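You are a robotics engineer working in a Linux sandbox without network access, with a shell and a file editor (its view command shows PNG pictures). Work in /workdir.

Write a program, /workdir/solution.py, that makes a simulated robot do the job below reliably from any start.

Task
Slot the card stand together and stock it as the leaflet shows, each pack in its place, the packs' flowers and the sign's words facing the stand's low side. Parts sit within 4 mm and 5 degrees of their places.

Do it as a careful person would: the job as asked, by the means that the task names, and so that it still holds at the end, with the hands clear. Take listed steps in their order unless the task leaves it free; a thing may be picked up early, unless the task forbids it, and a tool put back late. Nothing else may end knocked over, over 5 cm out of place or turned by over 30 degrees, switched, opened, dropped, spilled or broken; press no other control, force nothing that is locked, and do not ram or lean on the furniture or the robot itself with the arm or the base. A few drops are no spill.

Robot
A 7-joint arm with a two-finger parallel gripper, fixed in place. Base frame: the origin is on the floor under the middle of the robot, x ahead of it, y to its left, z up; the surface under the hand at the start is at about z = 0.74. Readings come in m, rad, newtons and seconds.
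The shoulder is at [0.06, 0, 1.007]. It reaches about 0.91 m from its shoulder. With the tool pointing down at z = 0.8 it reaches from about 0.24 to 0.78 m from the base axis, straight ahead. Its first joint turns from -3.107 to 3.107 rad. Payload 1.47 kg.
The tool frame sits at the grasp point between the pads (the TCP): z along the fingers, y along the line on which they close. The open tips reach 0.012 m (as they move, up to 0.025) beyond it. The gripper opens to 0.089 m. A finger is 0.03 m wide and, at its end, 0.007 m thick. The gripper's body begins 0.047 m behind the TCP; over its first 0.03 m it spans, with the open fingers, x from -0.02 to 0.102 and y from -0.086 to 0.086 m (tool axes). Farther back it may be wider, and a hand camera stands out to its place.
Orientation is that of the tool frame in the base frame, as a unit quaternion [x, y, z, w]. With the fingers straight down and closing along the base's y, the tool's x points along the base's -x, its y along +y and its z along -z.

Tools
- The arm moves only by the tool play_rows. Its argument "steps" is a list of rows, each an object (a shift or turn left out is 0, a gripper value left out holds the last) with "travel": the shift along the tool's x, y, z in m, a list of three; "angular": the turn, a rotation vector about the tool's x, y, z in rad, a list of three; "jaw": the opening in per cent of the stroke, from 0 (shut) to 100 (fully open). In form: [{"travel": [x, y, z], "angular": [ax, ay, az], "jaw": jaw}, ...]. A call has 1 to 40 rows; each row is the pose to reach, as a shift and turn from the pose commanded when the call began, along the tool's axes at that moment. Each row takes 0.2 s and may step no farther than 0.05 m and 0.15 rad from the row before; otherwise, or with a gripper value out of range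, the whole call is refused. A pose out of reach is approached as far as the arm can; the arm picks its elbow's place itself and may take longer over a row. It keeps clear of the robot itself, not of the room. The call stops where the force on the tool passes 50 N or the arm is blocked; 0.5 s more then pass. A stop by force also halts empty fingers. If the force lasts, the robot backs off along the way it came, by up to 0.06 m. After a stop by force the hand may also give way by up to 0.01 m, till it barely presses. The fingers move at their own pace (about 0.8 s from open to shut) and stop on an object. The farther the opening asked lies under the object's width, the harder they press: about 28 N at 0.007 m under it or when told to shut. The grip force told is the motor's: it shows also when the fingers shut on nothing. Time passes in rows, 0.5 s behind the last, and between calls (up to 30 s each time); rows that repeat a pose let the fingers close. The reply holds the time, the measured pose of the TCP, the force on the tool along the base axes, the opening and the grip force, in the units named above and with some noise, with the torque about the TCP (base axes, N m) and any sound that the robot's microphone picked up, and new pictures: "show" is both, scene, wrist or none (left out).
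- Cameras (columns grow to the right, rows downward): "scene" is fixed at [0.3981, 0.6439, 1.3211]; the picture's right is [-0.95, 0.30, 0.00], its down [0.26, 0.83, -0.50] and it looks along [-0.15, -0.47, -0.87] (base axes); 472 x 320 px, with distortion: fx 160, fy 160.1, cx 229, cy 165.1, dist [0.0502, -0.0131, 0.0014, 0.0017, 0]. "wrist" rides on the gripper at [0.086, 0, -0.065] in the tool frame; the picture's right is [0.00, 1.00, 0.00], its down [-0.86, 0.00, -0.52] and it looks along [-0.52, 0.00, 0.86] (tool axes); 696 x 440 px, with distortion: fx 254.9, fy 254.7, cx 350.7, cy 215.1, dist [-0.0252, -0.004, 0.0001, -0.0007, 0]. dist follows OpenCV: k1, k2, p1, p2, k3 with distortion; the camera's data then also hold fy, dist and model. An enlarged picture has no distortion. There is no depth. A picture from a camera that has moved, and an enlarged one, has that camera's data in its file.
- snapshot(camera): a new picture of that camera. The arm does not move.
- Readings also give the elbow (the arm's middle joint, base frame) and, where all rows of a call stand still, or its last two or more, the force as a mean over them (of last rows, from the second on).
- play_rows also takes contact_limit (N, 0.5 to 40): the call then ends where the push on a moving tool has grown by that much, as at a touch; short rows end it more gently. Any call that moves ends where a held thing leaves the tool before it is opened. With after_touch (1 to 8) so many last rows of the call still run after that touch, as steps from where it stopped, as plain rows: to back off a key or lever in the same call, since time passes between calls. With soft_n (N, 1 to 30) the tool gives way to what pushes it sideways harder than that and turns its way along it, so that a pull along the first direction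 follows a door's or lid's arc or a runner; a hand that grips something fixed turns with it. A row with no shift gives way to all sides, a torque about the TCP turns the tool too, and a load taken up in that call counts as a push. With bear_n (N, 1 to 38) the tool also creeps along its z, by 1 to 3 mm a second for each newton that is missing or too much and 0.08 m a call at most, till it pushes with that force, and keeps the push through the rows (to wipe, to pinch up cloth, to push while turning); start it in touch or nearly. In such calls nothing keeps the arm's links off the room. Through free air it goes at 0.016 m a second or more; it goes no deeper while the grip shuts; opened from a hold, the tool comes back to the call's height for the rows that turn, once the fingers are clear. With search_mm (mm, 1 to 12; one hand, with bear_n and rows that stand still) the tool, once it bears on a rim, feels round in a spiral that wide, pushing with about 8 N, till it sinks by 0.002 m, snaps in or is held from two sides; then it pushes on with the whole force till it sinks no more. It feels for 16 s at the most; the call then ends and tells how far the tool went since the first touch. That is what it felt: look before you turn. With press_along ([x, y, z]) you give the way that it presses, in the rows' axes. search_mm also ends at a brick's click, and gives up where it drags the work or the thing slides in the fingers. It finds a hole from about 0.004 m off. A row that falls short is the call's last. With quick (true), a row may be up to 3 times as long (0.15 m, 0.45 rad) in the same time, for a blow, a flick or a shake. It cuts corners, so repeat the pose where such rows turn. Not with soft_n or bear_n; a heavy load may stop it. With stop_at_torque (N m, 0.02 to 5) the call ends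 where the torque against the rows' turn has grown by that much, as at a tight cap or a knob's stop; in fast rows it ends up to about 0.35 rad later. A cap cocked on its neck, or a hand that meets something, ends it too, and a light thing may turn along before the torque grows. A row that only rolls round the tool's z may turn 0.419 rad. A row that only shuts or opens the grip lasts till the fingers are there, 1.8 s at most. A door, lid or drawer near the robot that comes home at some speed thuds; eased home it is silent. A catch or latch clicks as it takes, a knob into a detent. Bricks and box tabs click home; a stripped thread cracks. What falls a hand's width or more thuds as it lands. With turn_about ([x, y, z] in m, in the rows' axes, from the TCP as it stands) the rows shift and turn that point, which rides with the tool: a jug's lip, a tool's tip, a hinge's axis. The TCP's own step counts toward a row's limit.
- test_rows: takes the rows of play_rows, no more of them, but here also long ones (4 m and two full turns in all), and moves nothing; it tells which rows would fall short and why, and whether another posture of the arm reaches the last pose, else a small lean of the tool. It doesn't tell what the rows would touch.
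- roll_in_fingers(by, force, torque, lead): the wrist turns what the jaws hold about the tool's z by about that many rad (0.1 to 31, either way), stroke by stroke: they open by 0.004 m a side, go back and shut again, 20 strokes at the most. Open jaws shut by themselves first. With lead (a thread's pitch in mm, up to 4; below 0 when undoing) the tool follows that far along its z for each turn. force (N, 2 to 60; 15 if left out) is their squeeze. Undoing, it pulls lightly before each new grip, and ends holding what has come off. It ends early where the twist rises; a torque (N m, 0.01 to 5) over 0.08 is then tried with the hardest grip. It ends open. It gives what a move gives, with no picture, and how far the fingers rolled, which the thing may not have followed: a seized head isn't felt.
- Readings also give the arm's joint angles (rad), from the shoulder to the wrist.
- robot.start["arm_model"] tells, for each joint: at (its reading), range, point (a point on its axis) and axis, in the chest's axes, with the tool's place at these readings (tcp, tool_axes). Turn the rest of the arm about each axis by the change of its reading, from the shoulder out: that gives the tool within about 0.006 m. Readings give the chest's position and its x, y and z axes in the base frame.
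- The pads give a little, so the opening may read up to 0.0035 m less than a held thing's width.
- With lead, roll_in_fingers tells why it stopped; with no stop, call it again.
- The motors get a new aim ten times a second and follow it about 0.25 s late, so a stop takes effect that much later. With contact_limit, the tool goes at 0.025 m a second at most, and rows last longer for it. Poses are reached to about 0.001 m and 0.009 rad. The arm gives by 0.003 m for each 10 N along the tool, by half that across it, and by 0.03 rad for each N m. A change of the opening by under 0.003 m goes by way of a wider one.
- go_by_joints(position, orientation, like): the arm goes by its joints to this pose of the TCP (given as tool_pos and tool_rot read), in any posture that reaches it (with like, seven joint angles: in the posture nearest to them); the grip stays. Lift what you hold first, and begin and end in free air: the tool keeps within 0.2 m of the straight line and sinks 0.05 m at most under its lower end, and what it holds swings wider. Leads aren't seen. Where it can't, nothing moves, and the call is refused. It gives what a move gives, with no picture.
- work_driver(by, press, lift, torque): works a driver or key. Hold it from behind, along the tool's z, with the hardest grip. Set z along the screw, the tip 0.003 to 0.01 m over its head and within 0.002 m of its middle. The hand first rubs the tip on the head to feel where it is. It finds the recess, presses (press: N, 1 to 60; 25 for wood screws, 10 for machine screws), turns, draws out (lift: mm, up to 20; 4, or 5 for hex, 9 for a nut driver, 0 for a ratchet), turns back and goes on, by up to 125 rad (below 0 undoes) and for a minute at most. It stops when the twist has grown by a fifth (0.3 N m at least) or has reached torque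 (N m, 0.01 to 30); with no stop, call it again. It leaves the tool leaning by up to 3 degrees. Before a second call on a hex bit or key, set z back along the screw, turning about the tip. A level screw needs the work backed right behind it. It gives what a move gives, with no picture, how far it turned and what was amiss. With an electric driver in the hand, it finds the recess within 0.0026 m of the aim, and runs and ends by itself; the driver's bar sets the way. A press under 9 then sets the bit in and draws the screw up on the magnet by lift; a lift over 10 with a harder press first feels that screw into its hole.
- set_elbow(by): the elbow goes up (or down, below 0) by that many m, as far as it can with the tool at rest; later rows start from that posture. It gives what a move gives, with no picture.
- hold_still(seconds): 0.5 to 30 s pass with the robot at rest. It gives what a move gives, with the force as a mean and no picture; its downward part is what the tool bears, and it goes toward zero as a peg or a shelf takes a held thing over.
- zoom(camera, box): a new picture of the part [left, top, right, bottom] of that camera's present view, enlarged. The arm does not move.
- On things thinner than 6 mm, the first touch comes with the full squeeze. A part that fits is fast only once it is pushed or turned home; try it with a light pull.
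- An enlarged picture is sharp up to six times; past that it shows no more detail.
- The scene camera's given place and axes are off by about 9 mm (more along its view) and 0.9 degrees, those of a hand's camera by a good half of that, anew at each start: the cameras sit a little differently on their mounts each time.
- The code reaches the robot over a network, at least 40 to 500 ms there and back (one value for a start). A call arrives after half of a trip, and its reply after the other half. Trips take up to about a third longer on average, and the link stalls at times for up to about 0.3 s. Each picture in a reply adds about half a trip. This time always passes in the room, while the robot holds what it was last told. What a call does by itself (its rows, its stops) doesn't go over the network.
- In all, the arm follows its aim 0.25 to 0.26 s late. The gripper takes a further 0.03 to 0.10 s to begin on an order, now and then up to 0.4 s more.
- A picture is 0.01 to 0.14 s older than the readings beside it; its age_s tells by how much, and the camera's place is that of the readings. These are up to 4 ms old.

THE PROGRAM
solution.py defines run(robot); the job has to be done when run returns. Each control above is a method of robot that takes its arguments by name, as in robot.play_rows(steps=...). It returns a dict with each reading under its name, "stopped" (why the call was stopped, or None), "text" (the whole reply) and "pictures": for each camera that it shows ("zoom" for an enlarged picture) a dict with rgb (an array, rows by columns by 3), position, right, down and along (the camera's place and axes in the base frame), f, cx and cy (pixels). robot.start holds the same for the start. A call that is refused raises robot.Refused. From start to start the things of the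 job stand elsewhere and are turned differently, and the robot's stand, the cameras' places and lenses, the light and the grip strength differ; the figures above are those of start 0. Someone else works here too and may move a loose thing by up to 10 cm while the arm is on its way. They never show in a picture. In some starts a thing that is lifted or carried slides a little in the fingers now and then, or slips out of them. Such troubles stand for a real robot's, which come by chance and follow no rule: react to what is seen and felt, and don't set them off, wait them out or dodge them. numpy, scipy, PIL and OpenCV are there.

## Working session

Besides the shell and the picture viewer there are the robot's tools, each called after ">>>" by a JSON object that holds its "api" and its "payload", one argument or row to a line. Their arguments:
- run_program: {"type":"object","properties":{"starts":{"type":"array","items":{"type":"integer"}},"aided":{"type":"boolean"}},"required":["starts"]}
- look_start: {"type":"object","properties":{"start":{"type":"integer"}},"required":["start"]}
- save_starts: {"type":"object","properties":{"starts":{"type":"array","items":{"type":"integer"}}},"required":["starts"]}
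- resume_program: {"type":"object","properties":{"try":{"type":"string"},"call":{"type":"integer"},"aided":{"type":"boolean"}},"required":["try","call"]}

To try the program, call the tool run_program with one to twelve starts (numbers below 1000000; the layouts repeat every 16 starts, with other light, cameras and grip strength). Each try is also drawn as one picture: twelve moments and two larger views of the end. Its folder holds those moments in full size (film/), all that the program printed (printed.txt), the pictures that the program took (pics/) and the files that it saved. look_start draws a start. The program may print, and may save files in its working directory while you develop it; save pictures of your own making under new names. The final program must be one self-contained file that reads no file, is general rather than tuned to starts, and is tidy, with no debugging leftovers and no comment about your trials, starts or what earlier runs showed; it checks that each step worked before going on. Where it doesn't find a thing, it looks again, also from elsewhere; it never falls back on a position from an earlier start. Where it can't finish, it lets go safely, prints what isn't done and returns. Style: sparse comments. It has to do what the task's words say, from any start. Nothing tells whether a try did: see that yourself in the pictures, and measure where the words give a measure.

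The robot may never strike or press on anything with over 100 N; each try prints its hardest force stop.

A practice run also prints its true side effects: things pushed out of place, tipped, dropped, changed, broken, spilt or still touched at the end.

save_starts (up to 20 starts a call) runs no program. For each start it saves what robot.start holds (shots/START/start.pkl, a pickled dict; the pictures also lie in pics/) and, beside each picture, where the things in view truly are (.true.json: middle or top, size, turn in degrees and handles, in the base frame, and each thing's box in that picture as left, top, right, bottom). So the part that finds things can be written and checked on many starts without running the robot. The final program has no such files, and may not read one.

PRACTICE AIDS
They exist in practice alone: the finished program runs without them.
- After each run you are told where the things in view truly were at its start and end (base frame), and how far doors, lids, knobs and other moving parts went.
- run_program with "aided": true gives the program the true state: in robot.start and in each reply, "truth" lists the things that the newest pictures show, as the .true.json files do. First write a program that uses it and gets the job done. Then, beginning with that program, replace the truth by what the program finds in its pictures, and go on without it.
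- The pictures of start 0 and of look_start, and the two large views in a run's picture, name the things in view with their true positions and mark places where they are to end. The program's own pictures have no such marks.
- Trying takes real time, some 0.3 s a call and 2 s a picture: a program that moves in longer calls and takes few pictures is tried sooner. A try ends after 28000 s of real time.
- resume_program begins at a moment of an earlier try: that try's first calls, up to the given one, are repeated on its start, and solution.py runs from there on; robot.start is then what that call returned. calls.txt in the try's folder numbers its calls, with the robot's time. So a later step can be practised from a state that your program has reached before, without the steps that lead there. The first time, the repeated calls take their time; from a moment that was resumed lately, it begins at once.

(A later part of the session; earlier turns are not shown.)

```bash
cd /workdir && cat src/e_scene.py src/f_job.py; cat dev/tail_debug.py
```

```text
# ---------------------------------------------------------------- what stands where

TABLE = 740.0
RACK_TOP = 13.0
RACK_RESTS = {PACK: 1, TALL_PANEL: 1, SIDE: 1, SHELF: 6, LOW_PANEL: 1, SIGN: 1, DIVIDER: 2}


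def turned_round(body):
    return Body(body.shape, body.pose @ pose(body.shape.middle * (2, 2, 0)) @ HALF_TURN, body.colour)


def overlap(body, other):
    return (norm(body.middle - other.middle) < body.shape.radius + other.shape.radius
            and other.distance(apply(body.pose, body.shape.points)).min() < 1.0)


def face_points(x, ys, zs):
    return np.array([(x, y, z) for y in ys for z in zs], float)


class Scene:
    def __init__(self, foot):
        self.foot, self.loose, self.placed = foot, [], []
        self.surveyed = False

    @property
    def stand(self):
        return [self.foot] + self.placed

    @property
    def bodies(self):
        return self.stand + self.loose

    @property
    def level(self):
        return self.foot.pose[2, 3]

    @property
    def top(self):
        return max([self.level + SIDE.size[2]] + [b.corners[:, 2].max() for b in self.bodies])

    def clearance(self, points, ignored=None):
        return min([points[:, 2].min() - self.level]
                   + [b.distance(points).min() for b in self.bodies if b is not ignored])

    def share_seen(self, body, eye):
        return in_sight(apply(body.pose, body.shape.points), eye, self.bodies).mean()

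    def lift_needed(self, points):
        """How far the points must rise to pass over all that is near them."""
        lift = self.level + (45 if self.surveyed else SIDE.size[2] + 25) - points[:, 2].min()
        for body in self.bodies:
            centre, sizes, angle = cv2.minAreaRect(body.corners[:, :2].astype(np.float32))
            q = apply(inverse(pose((*centre, 0), np.radians(angle) * Z)), points)
            near = (abs(q[:, :2]) < np.array(sizes) / 2 + 25).all(1)
            if near.any():
                lift = max(lift, body.corners[:, 2].max() + 20 - points[near, 2].min())
        return lift

    def refit(self, body, views):
        return fit(body, views, self.bodies, (2, 2, 2, 0.02, 0.02, 0.03), self.level + RACK_TOP)

    def find(self, shape, count, field, views):
        floor, found = self.level + RACK_TOP, []
        for T in field.candidates(shape, pose(RACK_RESTS[shape] * Z), RACK_TOP, 80):
            body = Body(shape, T)
            if len(found) < count + 10 and not any(overlap(body, other) for other in self.bodies):
                turn = 3 / norm(shape.size[:2] / 2)
                search(body, views, self.bodies, (2, 2, 2, 0.01, 0.01, turn), floor, count=300)
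                self.refit(body, views)
                found.append(body)
        while found and count:
            best = max(found, key=lambda b: b.support)
            if best.support < 0.68:
                break
            self.loose.append(best)
            count -= 1
            found = [b for b in found if not overlap(b, best)]
            for body in found:
                if norm(body.middle - best.middle) < 120:
                    self.refit(body, views)

    def print_on(self, body, views, side):
        """The share of probes on one face that show a pack's window or the sign's field, if seen."""
        if body.shape is SIGN:
            plain, normal = face_points(0, range(-50, 51, 10), [45]), Z
            probes = face_points(2 * side, range(-58, 59, 4), (20, 37))
        else:
            plain, normal = face_points(9 * side, (-32, 32), range(70, 101, 5)), side * X
            probes = face_points(9 * side, range(-20, 21, 4), (85, 90))
        differs = []
        for view in views:
            ground = colours_on(body, plain, normal, view, self.bodies)
            if len(ground) > 2:
                tint = tint_of(np.median(ground, 0))
                differs += list(abs(tint_of(colours_on(body, probes, side * X, view, self.bodies)) - tint)
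                                > 0.45 * abs(tint))
        return np.mean(differs) if len(differs) > 10 else None

    def hue_of(self, pack, views):
        rim = np.arange(70, 101, 5)
        patches = [(face_points(0, range(-25, 26, 5), [105]), Z)]
        for side in (1, -1):
            patches += [(face_points(9 * side, (-32, 32), rim), side * X), (face_points(0, [37 * side], rim), side * Y)]
        return np.angle(sum(tint_of(colours_on(pack, *patch, view, self.bodies)).sum()
                            for patch in patches for view in views))

    def read_faces(self, fresh, views):
        """Turns the models of packs and sign to face as the things do, and names the packs."""
        for body in fresh:
            if body.shape in (PACK, SIGN):
                front, back = (self.print_on(body, views, side) for side in (1, -1))
                print('faces', body.shape.name, front, back)
                if front is None and back is None:
                    self.loose.remove(body)
                elif (0.4 if front is None else front) < (0.4 if back is None else back):
                    body.pose = body.pose @ HALF_TURN
        packs = [b for b in self.loose if b.shape is PACK and not b.colour]
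        names = [name for name in HUES if name not in [b.colour for b in self.bodies]]
        hues = [self.hue_of(pack, views) for pack in packs]
        print('hues', np.degrees(hues))
        misses = wrap(np.subtract.outer(hues, np.radians([HUES[name] for name in names]))) ** 2
        for i, j in zip(*linear_sum_assignment(misses)):
            packs[i].colour = names[j]

    def track_stand(self, views, held=()):
        before, others = self.foot.pose, self.bodies + list(held)
        spread = (2, 2, 0.3, 0.001, 0.001, 0.02)
        search(self.foot, views, others, spread, self.level + 3, count=300)
        support = fit(self.foot, views, others, spread, self.level + 3, prior=before)
        for body in self.placed:
            body.pose = self.foot.pose @ inverse(before) @ body.pose
        return support


def mat_in(view, foot):
    """Pose and half sizes of the mat: the patch that has the colour seen round the foot."""
    ring = apply(foot.pose, np.array([(x, y, 0) for x in (-100, -9, 82) for y in range(-120, 121, 10)
                                      if x != -9 or abs(y) == 120], float))
    tint, cells = tint_of(smooth(view.rgb, 1.5)), view.cell(view.project(ring))
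    alike = (abs(tint - tint_of(np.median(view.rgb[cells], 0))) < 0.15) & (view.free > 0)
    labels = cv2.connectedComponents(cv2.dilate(alike.astype(np.uint8), np.ones((3, 3), np.uint8)))[1]
    rows, columns = np.nonzero(alike & (labels == np.median(labels[cells])))
    rays = np.column_stack([(np.column_stack([columns, rows]) - view.centre) / view.f,
                            np.ones(len(rows))]) @ view.pose[:3, :3].T
    points = view.eye + rays * (foot.pose[2, 3] - view.eye[2]) / rays[:, 2:]
    centre, sizes, angle = cv2.minAreaRect(np.vstack([points, ring])[:, :2].astype(np.float32))
    turn = np.radians(angle) + (np.pi / 2 if sizes[0] > sizes[1] else 0)
    return pose((*centre, foot.pose[2, 3]), turn * Z), np.minimum(np.sort(sizes) / 2, (300, 550))


# ---------------------------------------------------------------- the job

class Job:
    def __init__(self, robot):
        self.arm = Arm(robot)
        self.to_do = leaflet()
        self.scene = self.mat = self.mat_halves = None
        self.held = self.in_hand = None

    # ---- moving about

    def reaches(self, *poses):
        return all(self.arm.kinematics.solve(T) is not None for T in poses)

    def travel(self, goal, gap=None):
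        """Goes to the goal, or as near above it as is clear of everything."""
        arm = self.arm
        points = hand_points(max(arm.gap, gap or 0))[::9]
        if self.held:
            points = np.vstack([points, apply(self.in_hand, self.held.shape.points[::3])])
        path = arm.arc_to(goal, self.in_hand[:3, 2] if self.held else -Z)
        lifts = np.pad([max(0, self.scene.lift_needed(apply(T, points))) for T in path], 1)
        lifts = np.max([lifts[:-2], lifts[1:-1], lifts[2:]], axis=0)
        heights = lifts + [T[2, 3] for T in path]
        heights = np.minimum(np.maximum.accumulate(heights), np.maximum.accumulate(heights[::-1])[::-1])
        path = [shifted(T, (height - T[2, 3]) * Z) for T, height in zip(path, heights)]
        if not arm.move(*path, gap=gap, rest=3) or apart(arm.pose, path[-1])[0] > 10:
            raise Setback(f"the arm did not get there ({arm.reply['stopped']})")

    def look_at(self, patch, camera_side, lean, distance, points=None):
        goal = viewpoint(patch[:3, 3], camera_side, lean, distance)
        if not self.reaches(goal):
            return []
        arm = self.arm
        if arm.is_contorted() or apart(arm.aim, goal)[1] > 0.7:
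            above, there = (shifted(T, max(0, self.scene.top + 95 - T[2, 3]) * Z) for T in (arm.aim, goal))
            if arm.move(above, rest=0):
                arm.take_posture(there)
        self.travel(goal, FULL_GAP)
        return [arm.picture(points)]

    # ---- finding things

    def find_foot(self):
        arm, k = self.arm, self.arm.kinematics
        first = k.bearing(arm.pose[:3, 3])
        for turn in (0, -0.6, 0.6, -1.2, 1.2, -1.8, 1.8):
            side = heading(first + turn)
            target = k.shoulder * (1, 1, 0) + 520 * side + (TABLE + 8) * Z
            if not arm.take_posture(viewpoint(target, side, 22, 430)):
                continue
            arm.set_gap(FULL_GAP)
            views = [arm.picture()]
            field = EdgeField(views, pose(target, (first + turn) * Z), (280, 420))
            feet = [Body(FOOT, T) for T in field.candidates(FOOT, np.eye(4), 1, 4)]
            feet += [turned_round(foot) for foot in feet]
            for foot in feet:
                search(foot, views, [], (6, 6, 12, 0.01, 0.01, 0.05))
                fit(foot, views, [], (9, 9, 15, 0.02, 0.02, 0.1), reaches=(4, 3, 2, 2))
            feet = [f for f in feet if f.support > 0.8 and views[0].sees(f.corners, []).mean() > 0.5]
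            if feet:
                return max(feet, key=lambda f: f.support)
        raise Setback('the foot was not found')

    def calibrate(self):
        foot, lens = self.scene.foot, self.arm.lens
        bearing = self.arm.kinematics.bearing(foot.middle)
        overview = self.look_at(foot.pose, heading(bearing), 16, 470)
        views = []
        for swing, lean, distance in ((1.5, 0, 250), (1.4, 42, 320), (-1.5, 38, 310), (-2.5, 12, 260)):
            views += self.look_at(foot.pose @ pose(FOOT.middle), heading(bearing + swing), lean, distance,
                                  apply(foot.pose, FOOT.corners * 1.3))
        fits = {view: Body(FOOT, foot.pose) for view in overview + views}
        for view, body in fits.items():
            search(body, [view], [], (10, 10, 10, 0.01, 0.01, 0.02), count=1500)
            fit(body, [view], [], (20, 20, 20, 0.04, 0.04, 0.1), reaches=(3, 2, 1, 1, 0.7, 0.5))
        views = [view for view, body in fits.items() if body.support > 0.75]
        if len(views) < 4 or not overview:
            raise Setback('the foot was not seen well enough')
        reconcile(lens, foot, views, [fits[view].pose for view in views])
        foot.pose = max((foot, turned_round(foot)), key=lambda f: fit(f, views, [], (1, 1, 1, 0.01, 0.01, 0.01))).pose
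        if fit(foot, views, [], (1, 1, 1, 0.001, 0.001, 0.01)) < 0.8:
            raise Setback('the views of the foot disagree')
        self.mat, self.mat_halves = mat_in(overview[0], foot)
        if self.mat[:3, 0] @ heading(bearing) < 0:
            self.mat = self.mat @ HALF_TURN
        return views

    def missing(self, shape):
        return sum(s.shape is shape for s in self.to_do) - sum(b.shape is shape for b in self.scene.loose)

    def survey(self):
        views = []
        reach = self.mat_halves[1] - 70
        box = block_points(((-self.mat_halves[0], self.mat_halves[0]), (-170, 170), (0, 110)), 9999)
        stations = np.linspace(-reach, reach, int(reach / 80) + 1)
        for lean, row in ((34, stations), (4, stations[::-1])):
            for y in row:
                for ease in (0, 0.5, 1):
                    patch = self.mat @ pose(y * Y)
                    view = self.look_at(patch, patch[:3, 0], lean + ease * (19 - lean), 370, apply(patch, box))
                    views += view
                    if view:
                        break
        return views

    def find_parts(self, views):
        scene = self.scene
        field = EdgeField(views, self.mat, self.mat_halves + 60)
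        known = list(scene.loose)
        for shape in RACK_RESTS:
            if self.missing(shape):
                scene.find(shape, self.missing(shape), field, views)
        for body in scene.loose:
            scene.refit(body, views)
        scene.read_faces([b for b in scene.loose if b not in known], views)
        scene.surveyed = True

    # ---- one part

    def choose(self, step):
        """A loose part for the step, and the tool's pose in that part's axes."""
        scene, grip = self.scene, GRIPS[step.shape]
        width = step.shape.size @ grip.axis
        seat = step.seat_on(scene.foot)
        parts = [b for b in scene.loose if b.shape is step.shape and b.colour == step.colour]
        for body in parts:
            if body.shape.symmetric and body.pose[:3, 0] @ seat[:3, 0] < 0:
                body.pose = body.pose @ HALF_TURN
        for lean in grip.leans:
            tool = grip.tool(lean, width)
            for body in sorted(parts, key=lambda b: norm(b.middle - self.arm.kinematics.shoulder)):
                grasp = body.pose @ tool
                if self.reaches(grasp, shifted(grasp, (step.shape.size[2] + 25) * Z), seat @ tool):
                    return body, tool
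        raise Setback('it is out of reach' if parts else 'it was not found')

    def pick(self, step):
        arm, scene, grip = self.arm, self.scene, GRIPS[step.shape]
        body, tool = self.choose(step)
        width = step.shape.size @ grip.axis
        depth = step.shape.size[2] - grip.tip[2]
        above = shifted(body.pose @ tool, (depth + 55) * Z)
        options = [T for T in (above @ pose(-50 * Y), above @ pose(50 * Y)) if self.reaches(T)] or [above]
        self.travel(max(options, key=lambda T: scene.share_seen(body, (T @ CAMERA)[:3, 3])), width + 14)
        views = [arm.picture(body.corners, 15)]
        before = body.pose
        support = fit(body, views, scene.bodies, (1, 1, 0.2, 0.003, 0.003, 0.02), scene.level + RACK_TOP)
        print('  look', round(support, 2), show(inverse(before) @ body.pose))
        if support < 0.5:
            raise Setback('it is no longer where it was')
        grasp = body.pose @ tool
        self.travel(shifted(grasp, (depth + 12) * Z))
        if not arm.move(grasp, pace=4, limit=5, rest=1):
            raise Setback('the fingers met something')
        arm.set_gap(0)
        print('  gap', arm.gap, arm.force, show(inverse(grasp) @ arm.pose))
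        if not -3.6 < arm.gap - width < 1.5:
            raise Setback('the fingers did not close on it')
        slid = inverse(body.pose @ tool) @ arm.pose
        self.in_hand = inverse(tool @ pose(slid[:3, 3] * (1, 0, 1), turn_of(slid) * Y))
        self.held = body
        scene.loose.remove(body)
        arm.picture(body.corners, 15)
        self.close_up()
        if not arm.move(shifted(arm.aim, 20 * Z), pace=5, rest=0):
            raise Setback('it did not come free')

    def close_up(self):
        corner = apply(self.arm.pose @ self.in_hand, np.array([GRIPS[self.held.shape].corner]))
        return self.arm.picture(corner, 0)

    def align(self, step, views):
        """Measures the stand and how the part sits in the fingers; gives the part's seat."""
        arm, scene, body, grip = self.arm, self.scene, self.held, GRIPS[step.shape]
        seat = step.seat_on(scene.foot)
        self.close_up()
        views.append(arm.picture(np.vstack([apply(arm.pose @ self.in_hand, step.shape.corners),
                                            apply(seat, step.shape.corners), scene.foot.corners])))
        expected = body.pose = views[-1].tool @ self.in_hand
        tip, axis = np.array(grip.tip, float), grip.axis
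        firm = fit(body, views[-1:], scene.bodies, np.r_[0.3 + 0.2 * axis, 0.01 - 0.005 * axis], pivot=tip)
        slid = Body(body.shape, body.pose)
        spread = np.r_[5 - 4.7 * axis, 0.005 + 0.1 * axis]
        search(slid, views[-1:], scene.bodies, spread, pivot=tip)
        fit(slid, views[-1:], scene.bodies, spread, pivot=tip, prior=body.pose)
        print('  held', round(firm, 2), show(inverse(expected) @ body.pose), '| slid', round(slid.support, 2),
              show(inverse(expected) @ slid.pose))
        if slid.support > firm + 0.08 and body.shape is SHELF:
            body.pose = slid.pose
        self.in_hand = inverse(views[-1].tool) @ body.pose
        before = scene.foot.pose
        support = scene.track_stand(views, [body])
        print('  foot', round(support, 2), show(inverse(before) @ scene.foot.pose))
        if support < 0.5:
            raise Setback('the stand is no longer where it was')
        return step.seat_on(scene.foot)

    def tool_for(self, step, seat, offset):
        mouth = pose((14 - step.drop) * Z) if step.shape is SIGN else pose(11 * Z)
        bow = mouth @ pose(turn=-np.radians(step.bow) * Y) @ inverse(mouth)
        return seat @ pose(offset) @ bow @ inverse(self.in_hand)

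    def insert(self, step):
        arm, views = self.arm, []
        self.travel(self.tool_for(step, step.seat_on(self.scene.foot), step.way[0]))
        seat = self.align(step, views)
        height = (inverse(seat) @ self.held.pose)[2, 3]
        arm.move(self.tool_for(step, seat, (*step.way[0][:2], height)), rest=0)
        if not arm.move(*(self.tool_for(step, seat, offset) for offset in step.way), pace=4, limit=5):
            raise Setback('it met something on its way in')
        height = step.way[-1][2]
        for nudge in ((0, 0), (0, 0), (0.7, 0), (-0.7, 0), (0, 0.8), (0, -0.8)):
            seat = self.align(step, views)
            goals = [self.tool_for(step, seat, (*nudge, z)) for z in (height - 1, step.drop or -3)]
            arm.move(*goals, pace=1.5, limit=9, rest=1)
            height = (inverse(seat) @ arm.pose @ self.in_hand)[2, 3]
            print('  down', show(inverse(seat) @ arm.pose @ self.in_hand), arm.force, str(arm.reply['stopped'])[:18])
            if height < step.drop + 1.5:
                return
            height += 5
            views.clear()
            arm.move(shifted(arm.aim, 5 * Z), pace=2)
        raise Setback('it does not go in')

    def release(self, step):
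        arm, scene, body, grip = self.arm, self.scene, self.held, GRIPS[step.shape]
        arm.set_gap(step.shape.size @ grip.axis + grip.slack)
        self.held = None
        body.pose = step.seat_on(scene.foot)
        scene.placed.append(body)
        depth = step.shape.size[2] - grip.tip[2]
        arm.move(arm.aim @ pose(-(depth + 8) * Z), pace=5, rest=0)

    def check(self, step):
        arm, scene = self.arm, self.scene
        body = scene.placed[-1]
        grip, foot = GRIPS[step.shape], scene.foot.pose
        aside = -130 * X if grip.axis[0] else -130 * np.copysign(1, step.seat[1]) * Y
        views = self.look_at(body.pose @ pose(step.shape.middle + aside), foot[:3, :3] @ grip.camera_side, 10, 200,
                             np.vstack([b.corners for b in scene.stand]))
        before = scene.foot.pose
        support = scene.track_stand(views)
        spread = (1.5, 1.5, 3, 0.03, 0.03, 0.01)
        search(body, views, scene.bodies, spread)
        fit(body, views, scene.bodies, spread, prior=step.seat_on(scene.foot))
        print('  foot', round(support, 2), show(inverse(before) @ scene.foot.pose))
        print('  seated', round(body.support, 2), show(inverse(step.seat_on(scene.foot)) @ body.pose))
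        body.pose = step.seat_on(scene.foot)

    def work(self):
        self.scene = scene = Scene(self.find_foot())
        views = self.calibrate()
        print('lens', self.arm.lens.error * [1, 1, 1, 1e3, 1e3, 1e3, 1e3], show(scene.foot.pose), show(inverse(scene.foot.pose) @ self.mat), self.mat_halves)
        views += self.survey()
        calibrate(self.arm.lens, [scene.foot], views, [scene.level + 3], (3, 2, 2, 1.5, 1, 1, 0.7))
        print('lens', self.arm.lens.error * [1, 1, 1, 1e3, 1e3, 1e3, 1e3], show(scene.foot.pose))
        self.find_parts(views)
        calibrate(self.arm.lens, scene.bodies, views, [scene.level + 3] + [scene.level + RACK_TOP] * len(scene.loose), (1, 0.7, 0.5))
        scene.foot.pose = pose(scene.foot.pose[:3, 3], yaw_of(scene.foot.pose) * Z)
        print('lens', self.arm.lens.error * [1, 1, 1, 1e3, 1e3, 1e3, 1e3], show(scene.foot.pose))
        for b in scene.loose:
            print(' ', b.shape.name, b.colour, round(b.support, 2), show(inverse(scene.foot.pose) @ b.pose))
        while self.to_do:
            step = self.to_do[0]
            print(step.name, self.arm.reply['clock'], self.arm.reply['joint angles'])
            self.pick(step)
            self.insert(step)
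            self.release(step)
            self.check(step)
            self.to_do.pop(0)


def run(robot):
    Job(robot).work()


# ---- development harness
import builtins, pickle, time, traceback
np.set_printoptions(precision=2, suppress=True, linewidth=200)
_log = []; CHEAT = True
def show(T): return '%s %s' % (T[:3, 3], np.degrees(turn_of(T)))
def print(*a): builtins.print(*a, file=_log[0], flush=True)
_run, _init, _picture, _jobs, _states = run, Job.__init__, Arm.picture, [], []
def _job_init(self, robot):
    _jobs.append(self); _init(self, robot)
def _pack(b): return b and (b.shape.name, b.pose.copy(), b.colour)
def _new_picture(self, *a, **k):
    v = _picture(self, *a, **k); j = _jobs[0]; s = j.scene
    _states.append(dict(call=self.robot.calls, who=traceback.extract_stack()[-2].name, gap=self.gap, lens=self.lens.error.copy(),
        step=j.to_do[0].name if j.to_do else '', foot=s and _pack(s.foot), loose=s and [_pack(b) for b in s.loose], placed=s and [_pack(b) for b in s.placed],
        held=_pack(j.held), in_hand=j.in_hand, truth=self.robot.truth, mat=(j.mat, j.mat_halves)))
    if j.held and self.robot.truth:
        m = apply(v.tool @ j.in_hand, j.held.shape.middle)
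        t = min(self.robot.truth, key=lambda t: norm(np.array(t['centre']) * 1000 - m))
        off = (np.array(t['centre']) * 1000 - m + np.mean(self.biases, 0)[:3]) @ (v.tool @ j.in_hand)[:3, :3]
        if _states[-1]['who'] == 'close_up':
            print('    TRUE' if norm(off) < 3 else '    TRUE SLIP', t['name'], off, t.get('tilt'))
            if CHEAT and 3 < norm(off) < 40: j.in_hand = j.in_hand @ pose(off * (1 - GRIPS[j.held.shape].axis))
    return v
Job.__init__, Arm.picture = _job_init, _new_picture
class _Spy:
    def __init__(s, r): s.r, s.calls, s.truth, s.start, s.Refused, s.f = r, 0, None, r.start, r.Refused, open('replies.txt', 'w')
    def __getattr__(s, n):
        def call(**k):
            s.calls += 1
            r = getattr(s.r, n)(**k); s.truth = r.get('truth')
            builtins.print(s.calls, n, [f.name for f in traceback.extract_stack()[-4:-1]], len(k.get('steps', ())), {q: r.get(q) for q in ('clock', 'tool_pos', 'force', 'finger_gap', 'grip_force', 'joint angles', 'stopped')},
                           [l for l in r['text'].split('\n') if 'sound' in l.lower() or 'hear' in l.lower() or 'short' in l.lower()], file=s.f, flush=True)
            return r
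        return call
def run(robot):
    _log.append(open('log.txt', 'w')); t = time.time()
    try: _run(_Spy(robot))
    except Exception:
        print(traceback.format_exc()); builtins.print(traceback.format_exc().split('\n')[-2])
    builtins.print('left', [s.name for s in _jobs[0].to_do][:3], 'real', round(time.time() - t), 'cpu', round(time.process_time()))
    pickle.dump(_states, open('states.pkl', 'wb'))
```

```bash
cd /workdir && ls runs runs/012_start0 runs/012_start0/film pics d0 | head -120; cat dev/load.py dev/lay.py dev/ed.py dev/pics.py dev/rep.sh dev/slip.py dev/clr.py dev/tail_stand.py
```

```text
d0:
d.npy
divA.png
divA_0.png
divB.png
divB_0.png
divB_1.png
footA.png
footA_0.png
footB.png
footB_0.png
footC.png
footC_0.png
footC_1.png
footC_2.png
footC_3.png
footD.png
footD_0.png
footE.png
footE_0.png
panelA.png
panelA_0.png
panelA_1.png
panelB.png
panelB_0.png
panelB_1.png
shelfA.png
shelfA_0.png
shelfA_1.png
shelfA_2.png
sideA.png
sideA_0.png
sideA_1.png
sideA_2.png
sideB.png
sideB_0.png
sideC.png
sideC_0.png
signA.png
signA_0.png
signA_1.png
signB.png
signB_0.png
signB_1.png

pics:
all_scene0.png
all_scene1.png
all_wrist0.png
all_wrist1.png
m.png
m2.png

runs:
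002_start1
003_start0
004_start0
005_start0
006_start0
007_start10
007_start4
007_start6
008_start0
009_start0
010_start0
010_start10
010_start6
011_start0
011_start10
011_start3
011_start6
012_start0
012_start10
012_start3
012_start6
013_start10
013_start16
013_start17
013_start18
013_start19
013_start20
013_start21
013_start3
014_start0

runs/012_start0:
calls.txt
film
film.png
log.txt
pics
printed.txt
replies.txt
solution.py
states.pkl

runs/012_start0/film:
00_0s.png
01_25s.png
02_45s.png
03_88s.png
04_116s.png
05_139s.png
06_180s.png
07_212s.png
08_268s.png
09_340s.png
10_408s.png
11_502s.png
import pickle,time,sys,numpy as np
np.set_printoptions(precision=2,suppress=True,linewidth=170)
import glob
for f in sorted(glob.glob('/workdir/src/[a-z]_*.py')):
    exec(open(f).read())
def draw(view,bodies,others=None,floor=-1e9,scale=1):
    im=cv2.resize(view.rgb.astype(np.uint8),None,fx=scale,fy=scale,interpolation=cv2.INTER_CUBIC)
    for b in bodies:
        s=Sighting(b,view,others or bodies,floor)
        for p in view.project(apply(b.pose,s.points)):
            cv2.circle(im,tuple(np.rint(((p+.5)*scale-.5)*16).astype(int)),12,(255,0,0),-1,cv2.LINE_AA,4)
    return im
def save(name,ims,cols):
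    h=max(i.shape[0] for i in ims);w=max(i.shape[1] for i in ims)
    out=np.zeros((h*((len(ims)+cols-1)//cols),w*cols,3),np.uint8)
    for k,i in enumerate(ims): out[k//cols*h:k//cols*h+i.shape[0],k%cols*w:k%cols*w+i.shape[1]]=i
    cv2.imwrite(name,out[...,::-1])
def show(T): return '%s %s'%(T[:3,3],np.degrees(turn_of(T)))
import json,os
SH={s.name:s for s in (FOOT,SIDE,SHELF,TALL_PANEL,LOW_PANEL,DIVIDER,PACK,SIGN)}
def unpack(b): return b and Body(SH[b[0]],b[1].copy(),b[2])
def load_run(run):
    d=glob.glob('/workdir/runs/'+run)[0]; S=pickle.load(open(d+'/states.pkl','rb'))
    files=sorted(glob.glob(d+'/pics/*zoom.png'),key=lambda f:int(os.path.basename(f).split('_')[0]))
    files=files[len(files)-len(S):]
    for s,f in zip(S,files): s['file']=f
    return S
def view_of(s,lens=None):
    p=json.load(open(s['file'][:-3]+'json')); p['rgb']=cv2.imread(s['file'])[...,::-1]
    if lens is None: lens=Lens(); lens.correct(s['lens'])
    return View(p,s['gap'],lens)
def scene_of(s):
    sc=Scene(unpack(s['foot'])); sc.loose=[unpack(b) for b in s['loose']]; sc.placed=[unpack(b) for b in s['placed']]; return sc
KL=np.array([1,1,1,1e3,1e3,1e3,1e3])
exec(open('/workdir/dev/load.py').read())
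NAMES={'stepped side':SIDE,'low panel':LOW_PANEL,'tall panel':TALL_PANEL,'stand shelf':SHELF,'divider':DIVIDER}
def layout(n):
    s=pickle.load(open(f'/workdir/shots/{n}/start.pkl','rb'))
    th=[]
    for c in ('scene','wrist'): th+=json.load(open(f'/workdir/shots/{n}/pics/000_{c}.true.json'))['things']
    f=[t for t in th if 'low panel' in t['name']][0]
    c=np.array(f['centre'])*1000; yaw=np.radians(f['yaw'])+np.pi/2
    if heading(yaw)@c<0: yaw+=np.pi
    foot=pose(c,yaw*Z)@pose((-13,-280,-31.5))
    return Kinematics(s),foot
RACKED={SIDE:[(68,-152,1,0),(68,-198,1,np.pi)],DIVIDER:[(-131,y,2,0) for y in(-150,-195,-240)],SIGN:[(-78,-340,1,0)],
 PACK:[(x,y,1,0) for x in(10,64,120) for y in(-272,-367)],TALL_PANEL:[(x,280,1,0) for x in(50,87,124)],LOW_PANEL:[(13,280,1,0)],SHELF:[(x,280,6,0) for x in(-40,-86,-132)]}
import re
class F:
    def __init__(s,n):
        import glob
        s.p=glob.glob('/workdir/src/%s*.py'%n)[0]; s.t=open(s.p).read()
    def r(s,a,b):
        assert s.t.count(a)==1,(s.t.count(a),a); s.t=s.t.replace(a,b); s.w(); return s
    def between(s,a,b,new):
        i=s.t.index(a); j=s.t.index(b,i+1) if b else len(s.t); s.t=s.t[:i]+new+s.t[j:]; s.w(); return s
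    def w(s): open(s.p,'w').write(s.t)
exec(open('/workdir/dev/load.py').read())
S=load_run(sys.argv[1])
if len(sys.argv)==2:
    print([(i,s['step'],s['who'],s['call']) for i,s in enumerate(S) if s['who']!='look_at']); sys.exit()
cols,scale,mark=int(sys.argv[2]),float(sys.argv[3]),int(sys.argv[4]); ims=[]
for i in map(int,sys.argv[5:]):
    s=S[i]; v=view_of(s); B=[]
    if mark:
        sc=scene_of(s); B=sc.bodies
        if s['held']: h=unpack(s['held']); h.pose=v.tool@s['in_hand']; B=B+[h]
    ims.append(draw(v,B,scale=scale))
save('/tmp/m.png',ims,cols)
#!/bin/bash
sed -n "$2,$3p" /workdir/runs/$1/replies.txt | sed -E "s/'(clock|tool_pos|force|finger_gap|grip_force|joint angles|stopped)': //g; s/None,? ?//g; s/[',]//g; s/play_rows/pr/; s/_new_picture picture//; s/the force on the tool changed.*got//" | cut -c1-${4:-200}
exec(open('/workdir/dev/load.py').read())
for run in sys.argv[1:]:
    S=load_run(run); ref=None
    for i,s in enumerate(S):
        if s['who']!='close_up': continue
        v=view_of(s); h=unpack(s['held']); axis=GRIPS[h.shape].axis
        if S[i-1]['who']=='pick':
            h.pose=v.tool@s['in_hand']
            fit(h,[v],[],(1,1,1,.003,.003,.01),pivot=np.array(GRIPS[h.shape].corner,float))
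            sg=Sighting(h,v,[],-1e9); rel=inverse(v.tool)@h.pose
            m0,w0,_,h0=sg.measure(h.pose,0.5); cross=abs(sg.tangents@axis)>.9; good=h0>0.9
            print('\n',s['step'],i,(good&cross).sum(),'/',cross.sum(),(good&~cross).sum(),'/',(~cross).sum(),end=': ')
        else:
            sg.view=v
            m,w,sl,hh=sg.measure(v.tool@rel,0.5); d=m-m0; ok=good&(w>0)
            c=ok&cross; 
            side=np.sign(sg.points@axis); out=d/(sl[:,:3]@axis+1e-9)
            L=[np.median(out[ok&~cross&(side==k)]) for k in(1,-1)]
            print('[%.2f w%.1f%%]'%((abs(d[c])<1.5).sum()/max(1,(good&cross).sum()),100*(L[0]-L[1])/(h.shape.size@axis)),end=' ')
exec(open('/workdir/dev/load.py').read())
sc=Scene(Body(FOOT,np.eye(4)))
j=Job.__new__(Job)
for st in leaflet():
    g=GRIPS[st.shape]; w=st.shape.size@g.axis; out=[]
    for lean in g.leans:
        j.in_hand=inverse(g.tool(lean,w))
        T=j.tool_for(st,pose(st.seat),(0,0,st.drop))
        P=apply(T,hand_points(w+g.slack))
        out.append((lean,min((round(float(b.distance(P).min()),1),b.shape.name) for b in sc.bodies)))
    print(st.name,out)
    sc.placed.append(Body(st.shape,pose(st.seat)))


np.set_printoptions(precision=1, suppress=True, linewidth=200)
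def run(robot):
    arm = Arm(robot)
    f = [t for t in robot.start['truth'] if 'low panel' in t['name']][0]
    c = np.array(f['centre']) * 1000; yaw = np.radians(f['yaw']) + np.pi / 2
    if heading(yaw) @ c < 0: yaw += np.pi
    foot = pose(c, yaw * Z) @ pose((-13, -280, -31.5))
    def go(T, gap=None):
        z = 1120
        arm.move(shifted(arm.aim, 30 * Z), pace=5, rest=0)
        up = lambda T: shifted(T, (z - T[2, 3]) * Z)
        arm.move(shifted(arm.aim, 70 * Z), up(between(arm.aim, T, 0.5)), up(T), shifted(T, 70 * Z), gap=gap)
    def grasp(P, G, w):
        go(P @ G, w + 14); arm.move(P @ G, pace=4, limit=5); arm.set_gap(0)
    def put(P, G, w, name):
        go(P @ G); arm.move(shifted(P @ G, 8 * Z), pace=10, rest=0); arm.move(shifted(P @ G, -4 * Z), pace=1.5, limit=3)
        arm.set_gap(w + 3); arm.set_gap(w + 14); arm.move(shifted(arm.aim, 60 * Z), pace=8)
        r = robot.snapshot(camera='wrist'); r2 = robot.snapshot(camera='scene')
        print([(t['name'], apply(inverse(foot), np.array(t['centre']) * 1000), t['tilt']) for t in r['truth'] + r2['truth'] if name in t['name'] and norm(np.array(t['centre'])[:2] * 1000 - P[:2, 3]) < 130][:1])
    G = lambda tip, side, lean, w: hand_at(tip, side, lean) @ pose(-tip_reach(w) * Z)
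    g = G((0, 0, 73), Y, 10, 4); grasp(foot @ pose((50, 280, 1.5)), g, 4); put(foot @ pose((110, 0, 0)), g, 4, 'tall')
    g = G((-7, 0, 44), X, 0, 6); grasp(foot @ pose((-131, -150, 1.5)), g, 6); put(foot @ pose((-50, -150, 0)), g, 6, 'divider')
    g = G((0, -70, 35), Y, 45, 4); grasp(foot @ pose((13, 280, 1.5)), g, 4); put(foot @ pose((-125, 20, 100), -np.pi / 2 * X), g, 4, 'low')
    g = G((0, 40, 28), -Y, 45, 4); grasp(foot @ pose((-78.5, -340, 1)), g, 4); put(foot @ pose((-40, -290, 66), np.pi / 2 * X), g, 4, 'sign')
```

View /workdir/start0/pics/000_scene.png

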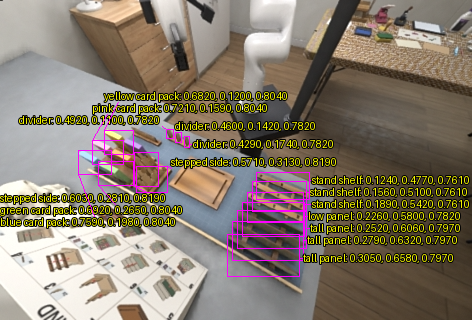

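View /workdir/runs/012_start0/film.png

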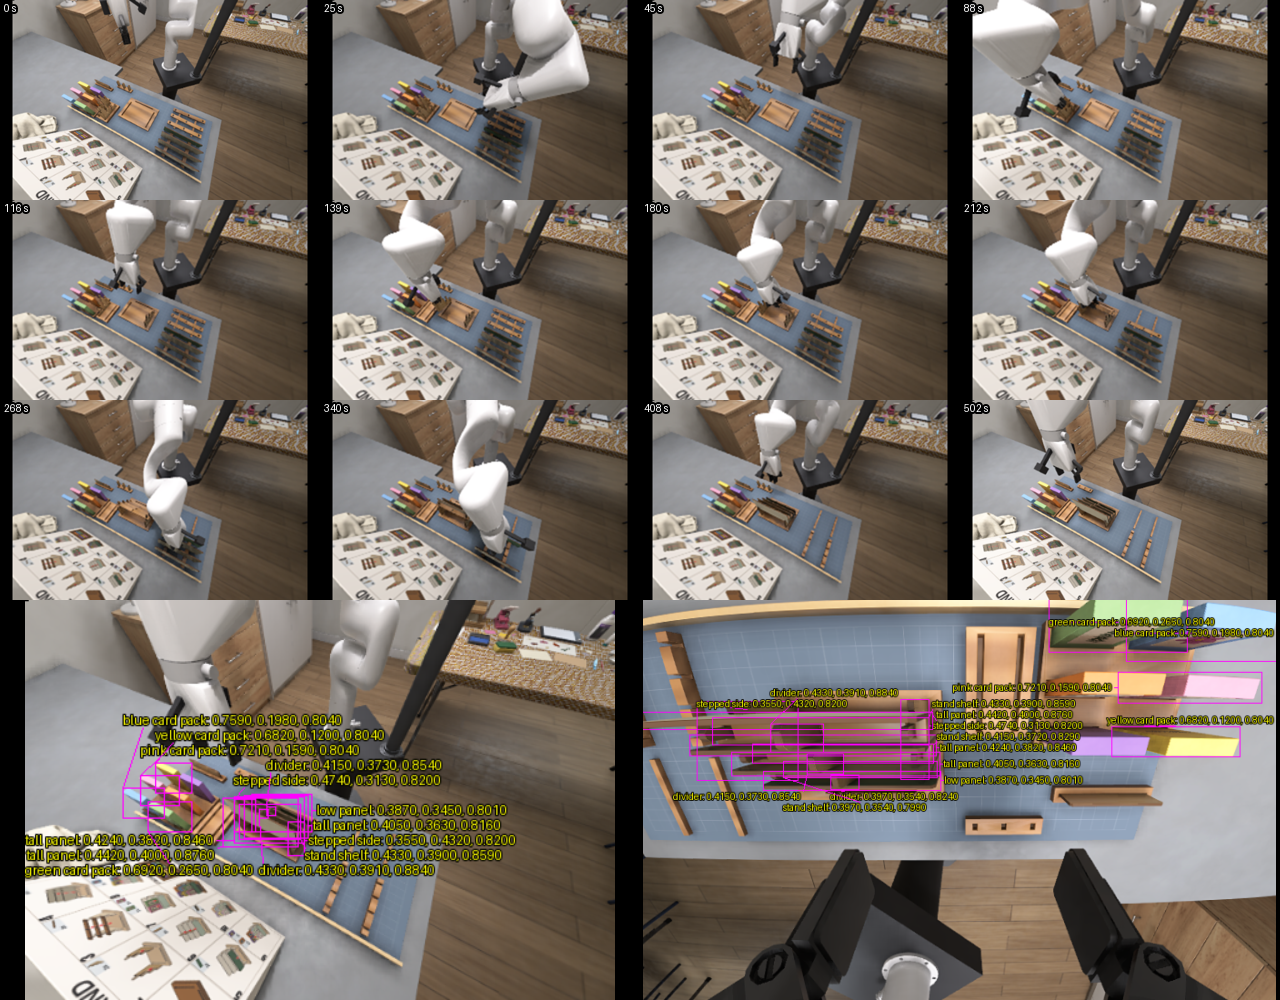

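```bash
cd /workdir && cat runs/012_start0/log.txt | cut -c1-160 | head -150; cat runs/012_start0/printed.txt | tail -20
```

```text
lens [-1.69 -1.67  1.05 -6.05  5.99 -7.29  0.93] [413.87 372.11 751.27] [ 0.07  0.13 45.6 ] [-19.92  -4.54  -0.02] [-0.12 -0.09 -0.5 ] [166.26 427.66]
lens [-1.82 -1.36  1.26 -4.52  3.77  2.48  1.42] [413.92 372.04 751.21] [ 0.01 -0.07 45.03]
faces pack None 1.0
faces pack None 1.0
faces pack None 1.0
faces pack None 1.0
faces pack None 1.0
faces pack None 1.0
faces sign 0.18452380952380953 None
hues [ -79.53   49.74   32.14  -10.96   77.   -146.57]
lens [-1.64 -1.44  1.58 -4.57  3.37  2.45  0.85] [413.94 372.05 751.09] [ 0.    0.   45.03]
  pack purple 0.92 [  10.08 -272.2     0.72] [ -0.3    0.15 179.5 ]
  pack yellow 0.89 [   9.79 -366.31    0.89] [   0.12    0.39 -179.84]
  pack orange 0.88 [  63.23 -271.93    1.04] [  1.23   0.09 179.79]
  pack pink 0.89 [  63.8  -366.71    1.  ] [  -0.68    0.14 -179.84]
  pack green 0.88 [ 120.46 -272.36    0.81] [   0.43   -0.24 -179.73]
  pack blue 0.88 [ 120.22 -366.45    0.98] [   0.25    0.38 -179.66]
  tall panel  0.95 [ 49.92 279.99   1.38] [-0.03  0.13 -0.02]
  tall panel  0.95 [ 87.25 280.     1.42] [-0.02 -0.04 -0.03]
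  tall panel  0.93 [124.31 280.07   1.57] [ 0.03 -0.03 -0.04]
  side  0.94 [  67.85 -151.98    1.72] [-0.01  0.    0.01]
  side  0.94 [  67.91 -197.99    1.72] [   0.17   -0.1  -179.98]
  shelf  0.96 [-40.08 280.09   5.6 ] [-0.09 -0.02  0.98]
  shelf  0.95 [-86.22 280.06   5.72] [  0.27   0.19 178.  ]
  shelf  0.94 [-132.33  280.04    5.7 ] [-0.15  0.04  1.03]
  low panel  0.94 [ 13.22 280.07   1.13] [ 0.02 -0.43 -0.02]
  sign  0.84 [ -77.93 -339.51    2.13] [   0.32    0.8  -179.97]
  divider  0.92 [-131.05 -149.99    2.23] [   0.34   -0.03 -179.78]
  divider  0.92 [-131.15 -194.93    2.35] [-0.11 -0.06 -0.33]
  divider  0.89 [-131.1  -239.96    2.24] [-0.18 -0.15 -0.23]
left side 65.0 [0.353, 0.419, -0.274, 1.306, 0.159, 1.377, -0.716]
  look 0.98 [-0.13 -0.11 -0.07] [-0.05  0.02 -0.07]
  gap 5.8999999999999995 [-0.7  0.   0.4] [ 0.93 -0.08 -0.14] [-0.11 -0.15 -0.1 ]
    TRUE stepped side [ 0.31 -0.54  0.29] 0
    TRUE stepped side [ 0.01 -0.04 -0.42] 0
  held 0.9 [-0.31 -0.02  0.17] [-0.11  0.05  0.05] | slid 0.91 [ 9.8   0.21 -1.83] [-0.01 -4.72  0.09]
  foot 0.97 [-0.19 -0.1  -0.12] [-0.01 -0.02 -0.02]
    TRUE stepped side [ 0.67 -0.3   0.21] 0
  held 0.88 [ 0.09 -0.24 -0.02] [-0.1  -0.05  0.09] | slid 0.88 [ 0.1  -0.28 -0.03] [-0.11 -0.06  0.11]
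  foot 0.98 [-0.01  0.04 -0.08] [-0.02 -0.02  0.02]
  down [0.13 0.09 0.09] [-0.04  0.21  0.17] [-1.8 -2.6  5.9] None
  foot 0.96 [ 0.19  0.2  -0.2 ] [ 0.   -0.   -0.02]
  seated 0.97 [0.23 0.28 0.4 ] [0.07 0.09 0.07]
right side 115.5 [0.876, -0.108, -0.164, 2.297, -0.009, 0.775, -0.066]
  look 0.98 [ 0.53 -0.01 -0.12] [-0.19 -0.27 -0.04]
  gap 6.2 [-1.3 -0.4 -0.6] [ 0.44 -0.01  0.5 ] [-0.01  0.14  0.2 ]
    TRUE stepped side [-1.11 -0.14 -0.59] 0
    TRUE stepped side [-0.36 -0.37 -0.53] 0
  held 0.82 [-0.17 -0.11  0.03] [-0.1  -0.06  0.18] | slid 0.86 [ 9.97 -0.34 -2.66] [-0.22 -5.3   0.18]
  foot 0.97 [-0.35  0.04  0.09] [0.   0.02 0.01]
    TRUE stepped side [-0.04 -0.24 -0.83] 0
  held 0.81 [-0.2  -0.42 -0.1 ] [-0.18 -0.08  0.16] | slid 0.89 [ 4.51 -0.38 -1.83] [-0.14 -2.67  0.19]
  foot 0.97 [ 0.09  0.04 -0.1 ] [0.   0.   0.01]
  down [-0.02 -0.3   0.59] [0.06 0.14 0.03] [-1.7 -1.3  5.6] None
  foot 0.96 [-0.32  0.12 -0.03] [ 0.01 -0.   -0.23]
  seated 0.98 [-0.32 -0.47  0.38] [-0.23  0.07 -0.22]
front shelf 156.1 [0.778, -0.103, 0.141, 2.29, -0.014, 0.777, 0.148]
  look 0.94 [ 0.37 -0.34 -0.02] [-0.02  0.01 -0.18]
  gap 20.6 [-0.9  0.3  0.2] [-0.8   0.68  0.43] [ 0.07  0.23 -0.1 ]
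    TRUE stand shelf [ 0.03 -0.37  0.69] 0
    TRUE stand shelf [ 0.09 -0.63  0.1 ] 0
  held 0.94 [-0.07 -0.21 -0.2 ] [ 0.21 -0.05 -0.09] | slid 0.95 [-0.08 -0.5  -0.01] [ 0.47 -0.07 -0.09]
  foot 0.96 [ 0.04 -0.29 -0.14] [ 0.    0.   -0.05]
    TRUE stand shelf [-0.36  0.09  0.61] 0
  held 0.95 [-0.09 -0.11  0.  ] [ 0.06 -0.04  0.01] | slid 0.94 [-0.1  -0.53  0.46] [ 0.51 -0.05  0.01]
  foot 0.94 [0.09 0.   0.02] [ 0.02 -0.    0.02]
  down [ 0.09 -0.38 -0.18] [-0.03  0.09  0.26] [-1.7 -0.8  3.8] None
  foot 0.97 [0.16 0.13 0.23] [ 0.01 -0.   -0.09]
  seated 0.94 [ 0.4   0.   -0.52] [-0.05 -0.54  0.15]
middle shelf 191.7 [0.637, -0.291, -0.049, 2.485, 0.188, 0.984, -1.864]
  look 0.94 [ 0.11 -0.48  0.01] [ 0.   -0.01 -0.12]
  gap 20.7 [ 0.   0.5 -0.3] [ 0.03 -0.15  0.41] [ 0.19 -0.17 -0.05]
    TRUE stand shelf [-0.03 -0.14 -0.02] 0
    TRUE stand shelf [0.66 0.28 0.67] 0
  held 0.94 [-0.15  0.05  0.02] [-0.02 -0.13 -0.05] | slid 0.95 [-0.15  0.22 -0.18] [-0.21 -0.15 -0.04]
  foot 0.95 [-0.33 -0.13 -0.2 ] [ 0.   -0.    0.13]
    TRUE stand shelf [0.52 0.52 0.93] 0
  held 0.94 [ 0.01 -0.12 -0.16] [-0.03 -0.11 -0.04] | slid 0.94 [ 0.01 -0.02 -0.4 ] [-0.22 -0.13 -0.04]
  foot 0.95 [ 0.03 -0.15 -0.16] [ 0.01 -0.    0.01]
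  down [ 0.63 -0.49 -0.15] [-0.03 -0.2   0.03] [-2.1 -1.5  5.6] None
  foot 0.96 [0.38 0.47 0.21] [ 0.01  0.   -0.08]
  seated 0.91 [ 0.31 -0.23 -0.22] [-0.42 -0.74 -0.2 ]
back shelf 225.1 [0.564, -0.234, 0.031, 2.347, 0.206, 1.07, -1.862]
  look 0.93 [ 0.16 -0.53  0.01] [ 0.   -0.01 -0.11]
  gap 21.0 [ 0.4  0.1 -0.5] [-0.49  0.25 -0.52] [-0.14 -0.15 -0.09]
    TRUE stand shelf [-0.14  0.02  1.05] 0
    TRUE stand shelf [-0.18  0.93  0.08] 0
  held 0.92 [-0.12  0.08  0.05] [-0.06 -0.03  0.02] | slid 0.92 [-0.1   0.4  -0.27] [-0.41 -0.03  0.01]
  foot 0.96 [-0.18 -0.41 -0.07] [-0.   -0.    0.12]
    TRUE stand shelf [0.58 0.21 0.54] 0
  held 0.94 [ 0.01  0.02 -0.03] [ 0.01  0.03 -0.02] | slid 0.94 [ 0.01  0.01 -0.03] [ 0.03  0.03 -0.01]
  foot 0.96 [-0.06  0.1  -0.15] [-0.   -0.    0.01]
  down [-0.21 -0.27 -0.45] [-0.05  0.07 -0.09] [-2.1 -1.3  5.4] None
  foot 0.95 [ 0.06  0.47 -0.04] [ 0.    0.02 -0.08]
  seated 0.94 [ 0.09 -0.51 -0.67] [-0.23 -0.62 -0.35]
front tall panel 258.7 [0.476, -0.176, 0.119, 2.199, 0.211, 1.162, -1.855]
  look 0.96 [-0.2  -0.15 -0.01] [ 0.02  0.   -0.06]
  gap 4.1000000000000005 [-0.3  0.7  0.6] [-0.43  0.34 -0.03] [-0.14  0.1  -0.06]
    TRUE tall panel [-0.05  0.39  0.06] 0
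    TRUE tall panel [ 0.03  0.76 -0.46] 0
  held 0.94 [-0.1  -0.13 -0.04] [-0.02 -0.06 -0.03] | slid 0.94 [-0.11  0.51  0.34] [ 1.53 -0.07 -0.01]
  foot 0.96 [ 0.06 -0.34 -0.26] [ 0.01 -0.    0.04]
    TRUE tall panel [ 0.17  0.64 -0.03] 0
  held 0.94 [ 0.02 -0.04 -0.02] [ 0.02 -0.01  0.01] | slid 0.94 [0.01 0.56 0.29] [ 1.4  -0.02  0.02]
  foot 0.96 [-0.07  0.12 -0.09] [0.01 0.   0.03]
  down [ 0.7  -0.14  0.28] [-0.11  0.03  0.1 ] [-0.3 -2.   5.8] None
  foot 0.95 [0.31 0.21 0.27] [-0.    0.01 -0.1 ]
  seated 0.97 [-0.59 -0.07  0.07] [0.07 0.4  0.12]
middle tall panel 295.1 [0.4, -0.264, 0.178, 2.405, 0.251, 1.049, -1.913]
  look 0.96 [-0.39  0.1  -0.  ] [ 0.05  0.05 -0.03]
  gap 4.0 [ 0.1  0.3 -0.5] [ 0.39  0.09 -0.16] [0.09 0.01 0.01]
    TRUE tall panel [ 0.64 -0.55  0.18] 0
    TRUE tall panel [ 0.09 -0.25 -0.69] 0
  held 0.92 [-0.07 -0.28 -0.08] [-0.08 -0.06 -0.03] | slid 0.92 [-0.08 -0.27  0.93] [ 0.92 -0.07 -0.02]
  foot 0.94 [-0.55 -0.06 -0.08] [ 0.   -0.    0.12]
    TRUE tall panel [-0.17  0.04 -0.21] 0
  held 0.94 [ 0.02 -0.03 -0.  ] [ 0.02 -0.02  0.02] | slid 0.88 [ 0.01 -2.96  1.97] [ 1.01 -0.02  0.05]
  foot 0.96 [ 0.12 -0.1  -0.06] [ 0. -0. -0.]
  down [ 0.42  0.53 33.1 ] [-0.01 -0.08 -0.07] [-0.4 -0.8  1.3] stopped in row 17:
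    TRUE tall panel [-0.02 -0.37 -0.6 ] 0
  held 0.94 [ 0.01 -0.04 -0.01] [0.01 0.01 0.04] | slid 0.94 [-0.31  0.67  0.3 ] [1.4  0.21 0.07]
  foot 0.96 [0.12 0.07 0.01] [ 0.    0.   -0.04]
  down [ 0.71 -0.17 -0.05] [-0.03 -0.08  0.06] [-0.8 -1.2  5. ] None
  foot 0.95 [ 0.23 -0.07  0.21] [-0.    0.01 -0.08]
  seated 0.95 [-0.23  0.27  0.1 ] [0.19 0.12 0.19]
back tall panel 335.5 [0.269, -0.22, 0.307, 2.269, 0.265, 1.136, -1.899]
  look 0.96 [-0.23 -0.09 -0.01] [ 0.04  0.04 -0.  ]
  gap 4.1000000000000005 [ 1.   0.3 -0.6] [ 0.16 -0.39  0.15] [-0.11 -0.09  0.15]
    TRUE tall panel [ 0.53 -0.6  -0.17] 0
    TRUE tall panel [ 0.08 -0.25 -1.09] 0
  held 0.93 [-0.04 -0.44 -0.14] [-0.14 -0.07 -0.06] | slid 0.84 [-0.03 -5.39 -1.72] [ 0.23 -0.07 -0.06]
  foot 0.96 [-0.51 -0.05 -0.08] [-0.   -0.    0.17]
    TRUE tall panel [-0.1  -0.06 -0.34] 0
  held 0.94 [ 0.03 -0.29 -0.1 ] [-0.09 -0.03  0.02] | slid 0.94 [ 0.05  0.99 -0.97] [ 1.39 -0.03  0.05]
  foot 0.96 [ 0.06 -0.02 -0.08] [-0. -0. -0.]
  down [ 0.75 -0.16  0.06] [ 0.01 -0.05  0.22] [-1.3 -0.9  5.2] None
  foot 0.93 [0.6  0.24 0.17] [-0.    0.01 -0.11]
  seated 0.97 [-0.6  -0.    0.02] [0.03 0.18 0.24]
low panel 367.6 [0.134, -0.162, 0.44, 2.119, 0.262, 1.216, -1.881]
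  look 0.96 [ 0.5  -0.21  0.01] [ 0.01  0.02 -0.05]
  gap 3.9 [-0.3  0.   0.1] [ 0.05 -0.12  0.35] [0.03 0.1  0.12]
    TRUE low panel [-0.07  0.78  0.69] 0
    TRUE low panel [-0.39  0.69  0.74] 2
  held 0.92 [-0.08 -0.19  0.13] [-0.12 -0.04  0.01] | slid 0.91 [-0.09  0.09  0.8 ] [ 0.29 -0.05  0.02]
  foot 0.94 [-0.21 -0.44  0.06] [-0.    0.   -0.06]
    TRUE low panel [0.72 0.25 0.17] 2
  held 0.94 [-0.03  0.02  0.11] [ 0.   -0.04 -0.01] | slid 0.94 [-0.03  0.32  0.44] [ 0.14 -0.04 -0.02]
  foot 0.94 [-0.2  -0.08  0.12] [-0.    0.01 -0.01]
  down [ 0.97  0.34 12.3 ] [ 0.07 -2.41  0.22] [-1.2 -1.4  2.9] None
    TRUE low panel [0.22 1.   0.2 ] 2
<run_path>.Setback: it is out of reach
left ['pink pack', 'green pack', 'yellow pack'] real 617 cpu 28
```

```bash
cd /workdir && ls runs/002_start1/pics runs/003_start0/pics runs/004_start0/pics | head -90; ls /tmp/*.png | head -50
```

```text
runs/002_start1/pics:
000_scene.json
000_scene.png
000_wrist.json
000_wrist.png

runs/003_start0/pics:
000_scene.json
000_scene.png
000_wrist.json
000_wrist.png
001_scene.json
001_scene.png
001_wrist.json
001_wrist.png
002_zoom.json
002_zoom.png
003_zoom.json
003_zoom.png
004_wrist.json
004_wrist.png
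005_wrist.json
005_wrist.png
006_wrist.json
006_wrist.png
008_wrist.json
008_wrist.png

runs/004_start0/pics:
000_scene.json
000_scene.png
000_wrist.json
000_wrist.png
002_zoom.json
002_zoom.png
003_zoom.json
003_zoom.png
004_zoom.json
004_zoom.png
005_zoom.json
005_zoom.png
006_zoom.json
006_zoom.png
007_zoom.json
007_zoom.png
008_zoom.json
008_zoom.png
009_zoom.json
009_zoom.png
010_zoom.json
010_zoom.png
011_zoom.json
011_zoom.png
012_zoom.json
012_zoom.png
013_zoom.json
013_zoom.png
/tmp/c10.png
/tmp/c4.png
/tmp/c6.png
/tmp/m.png
/tmp/m2.png
```

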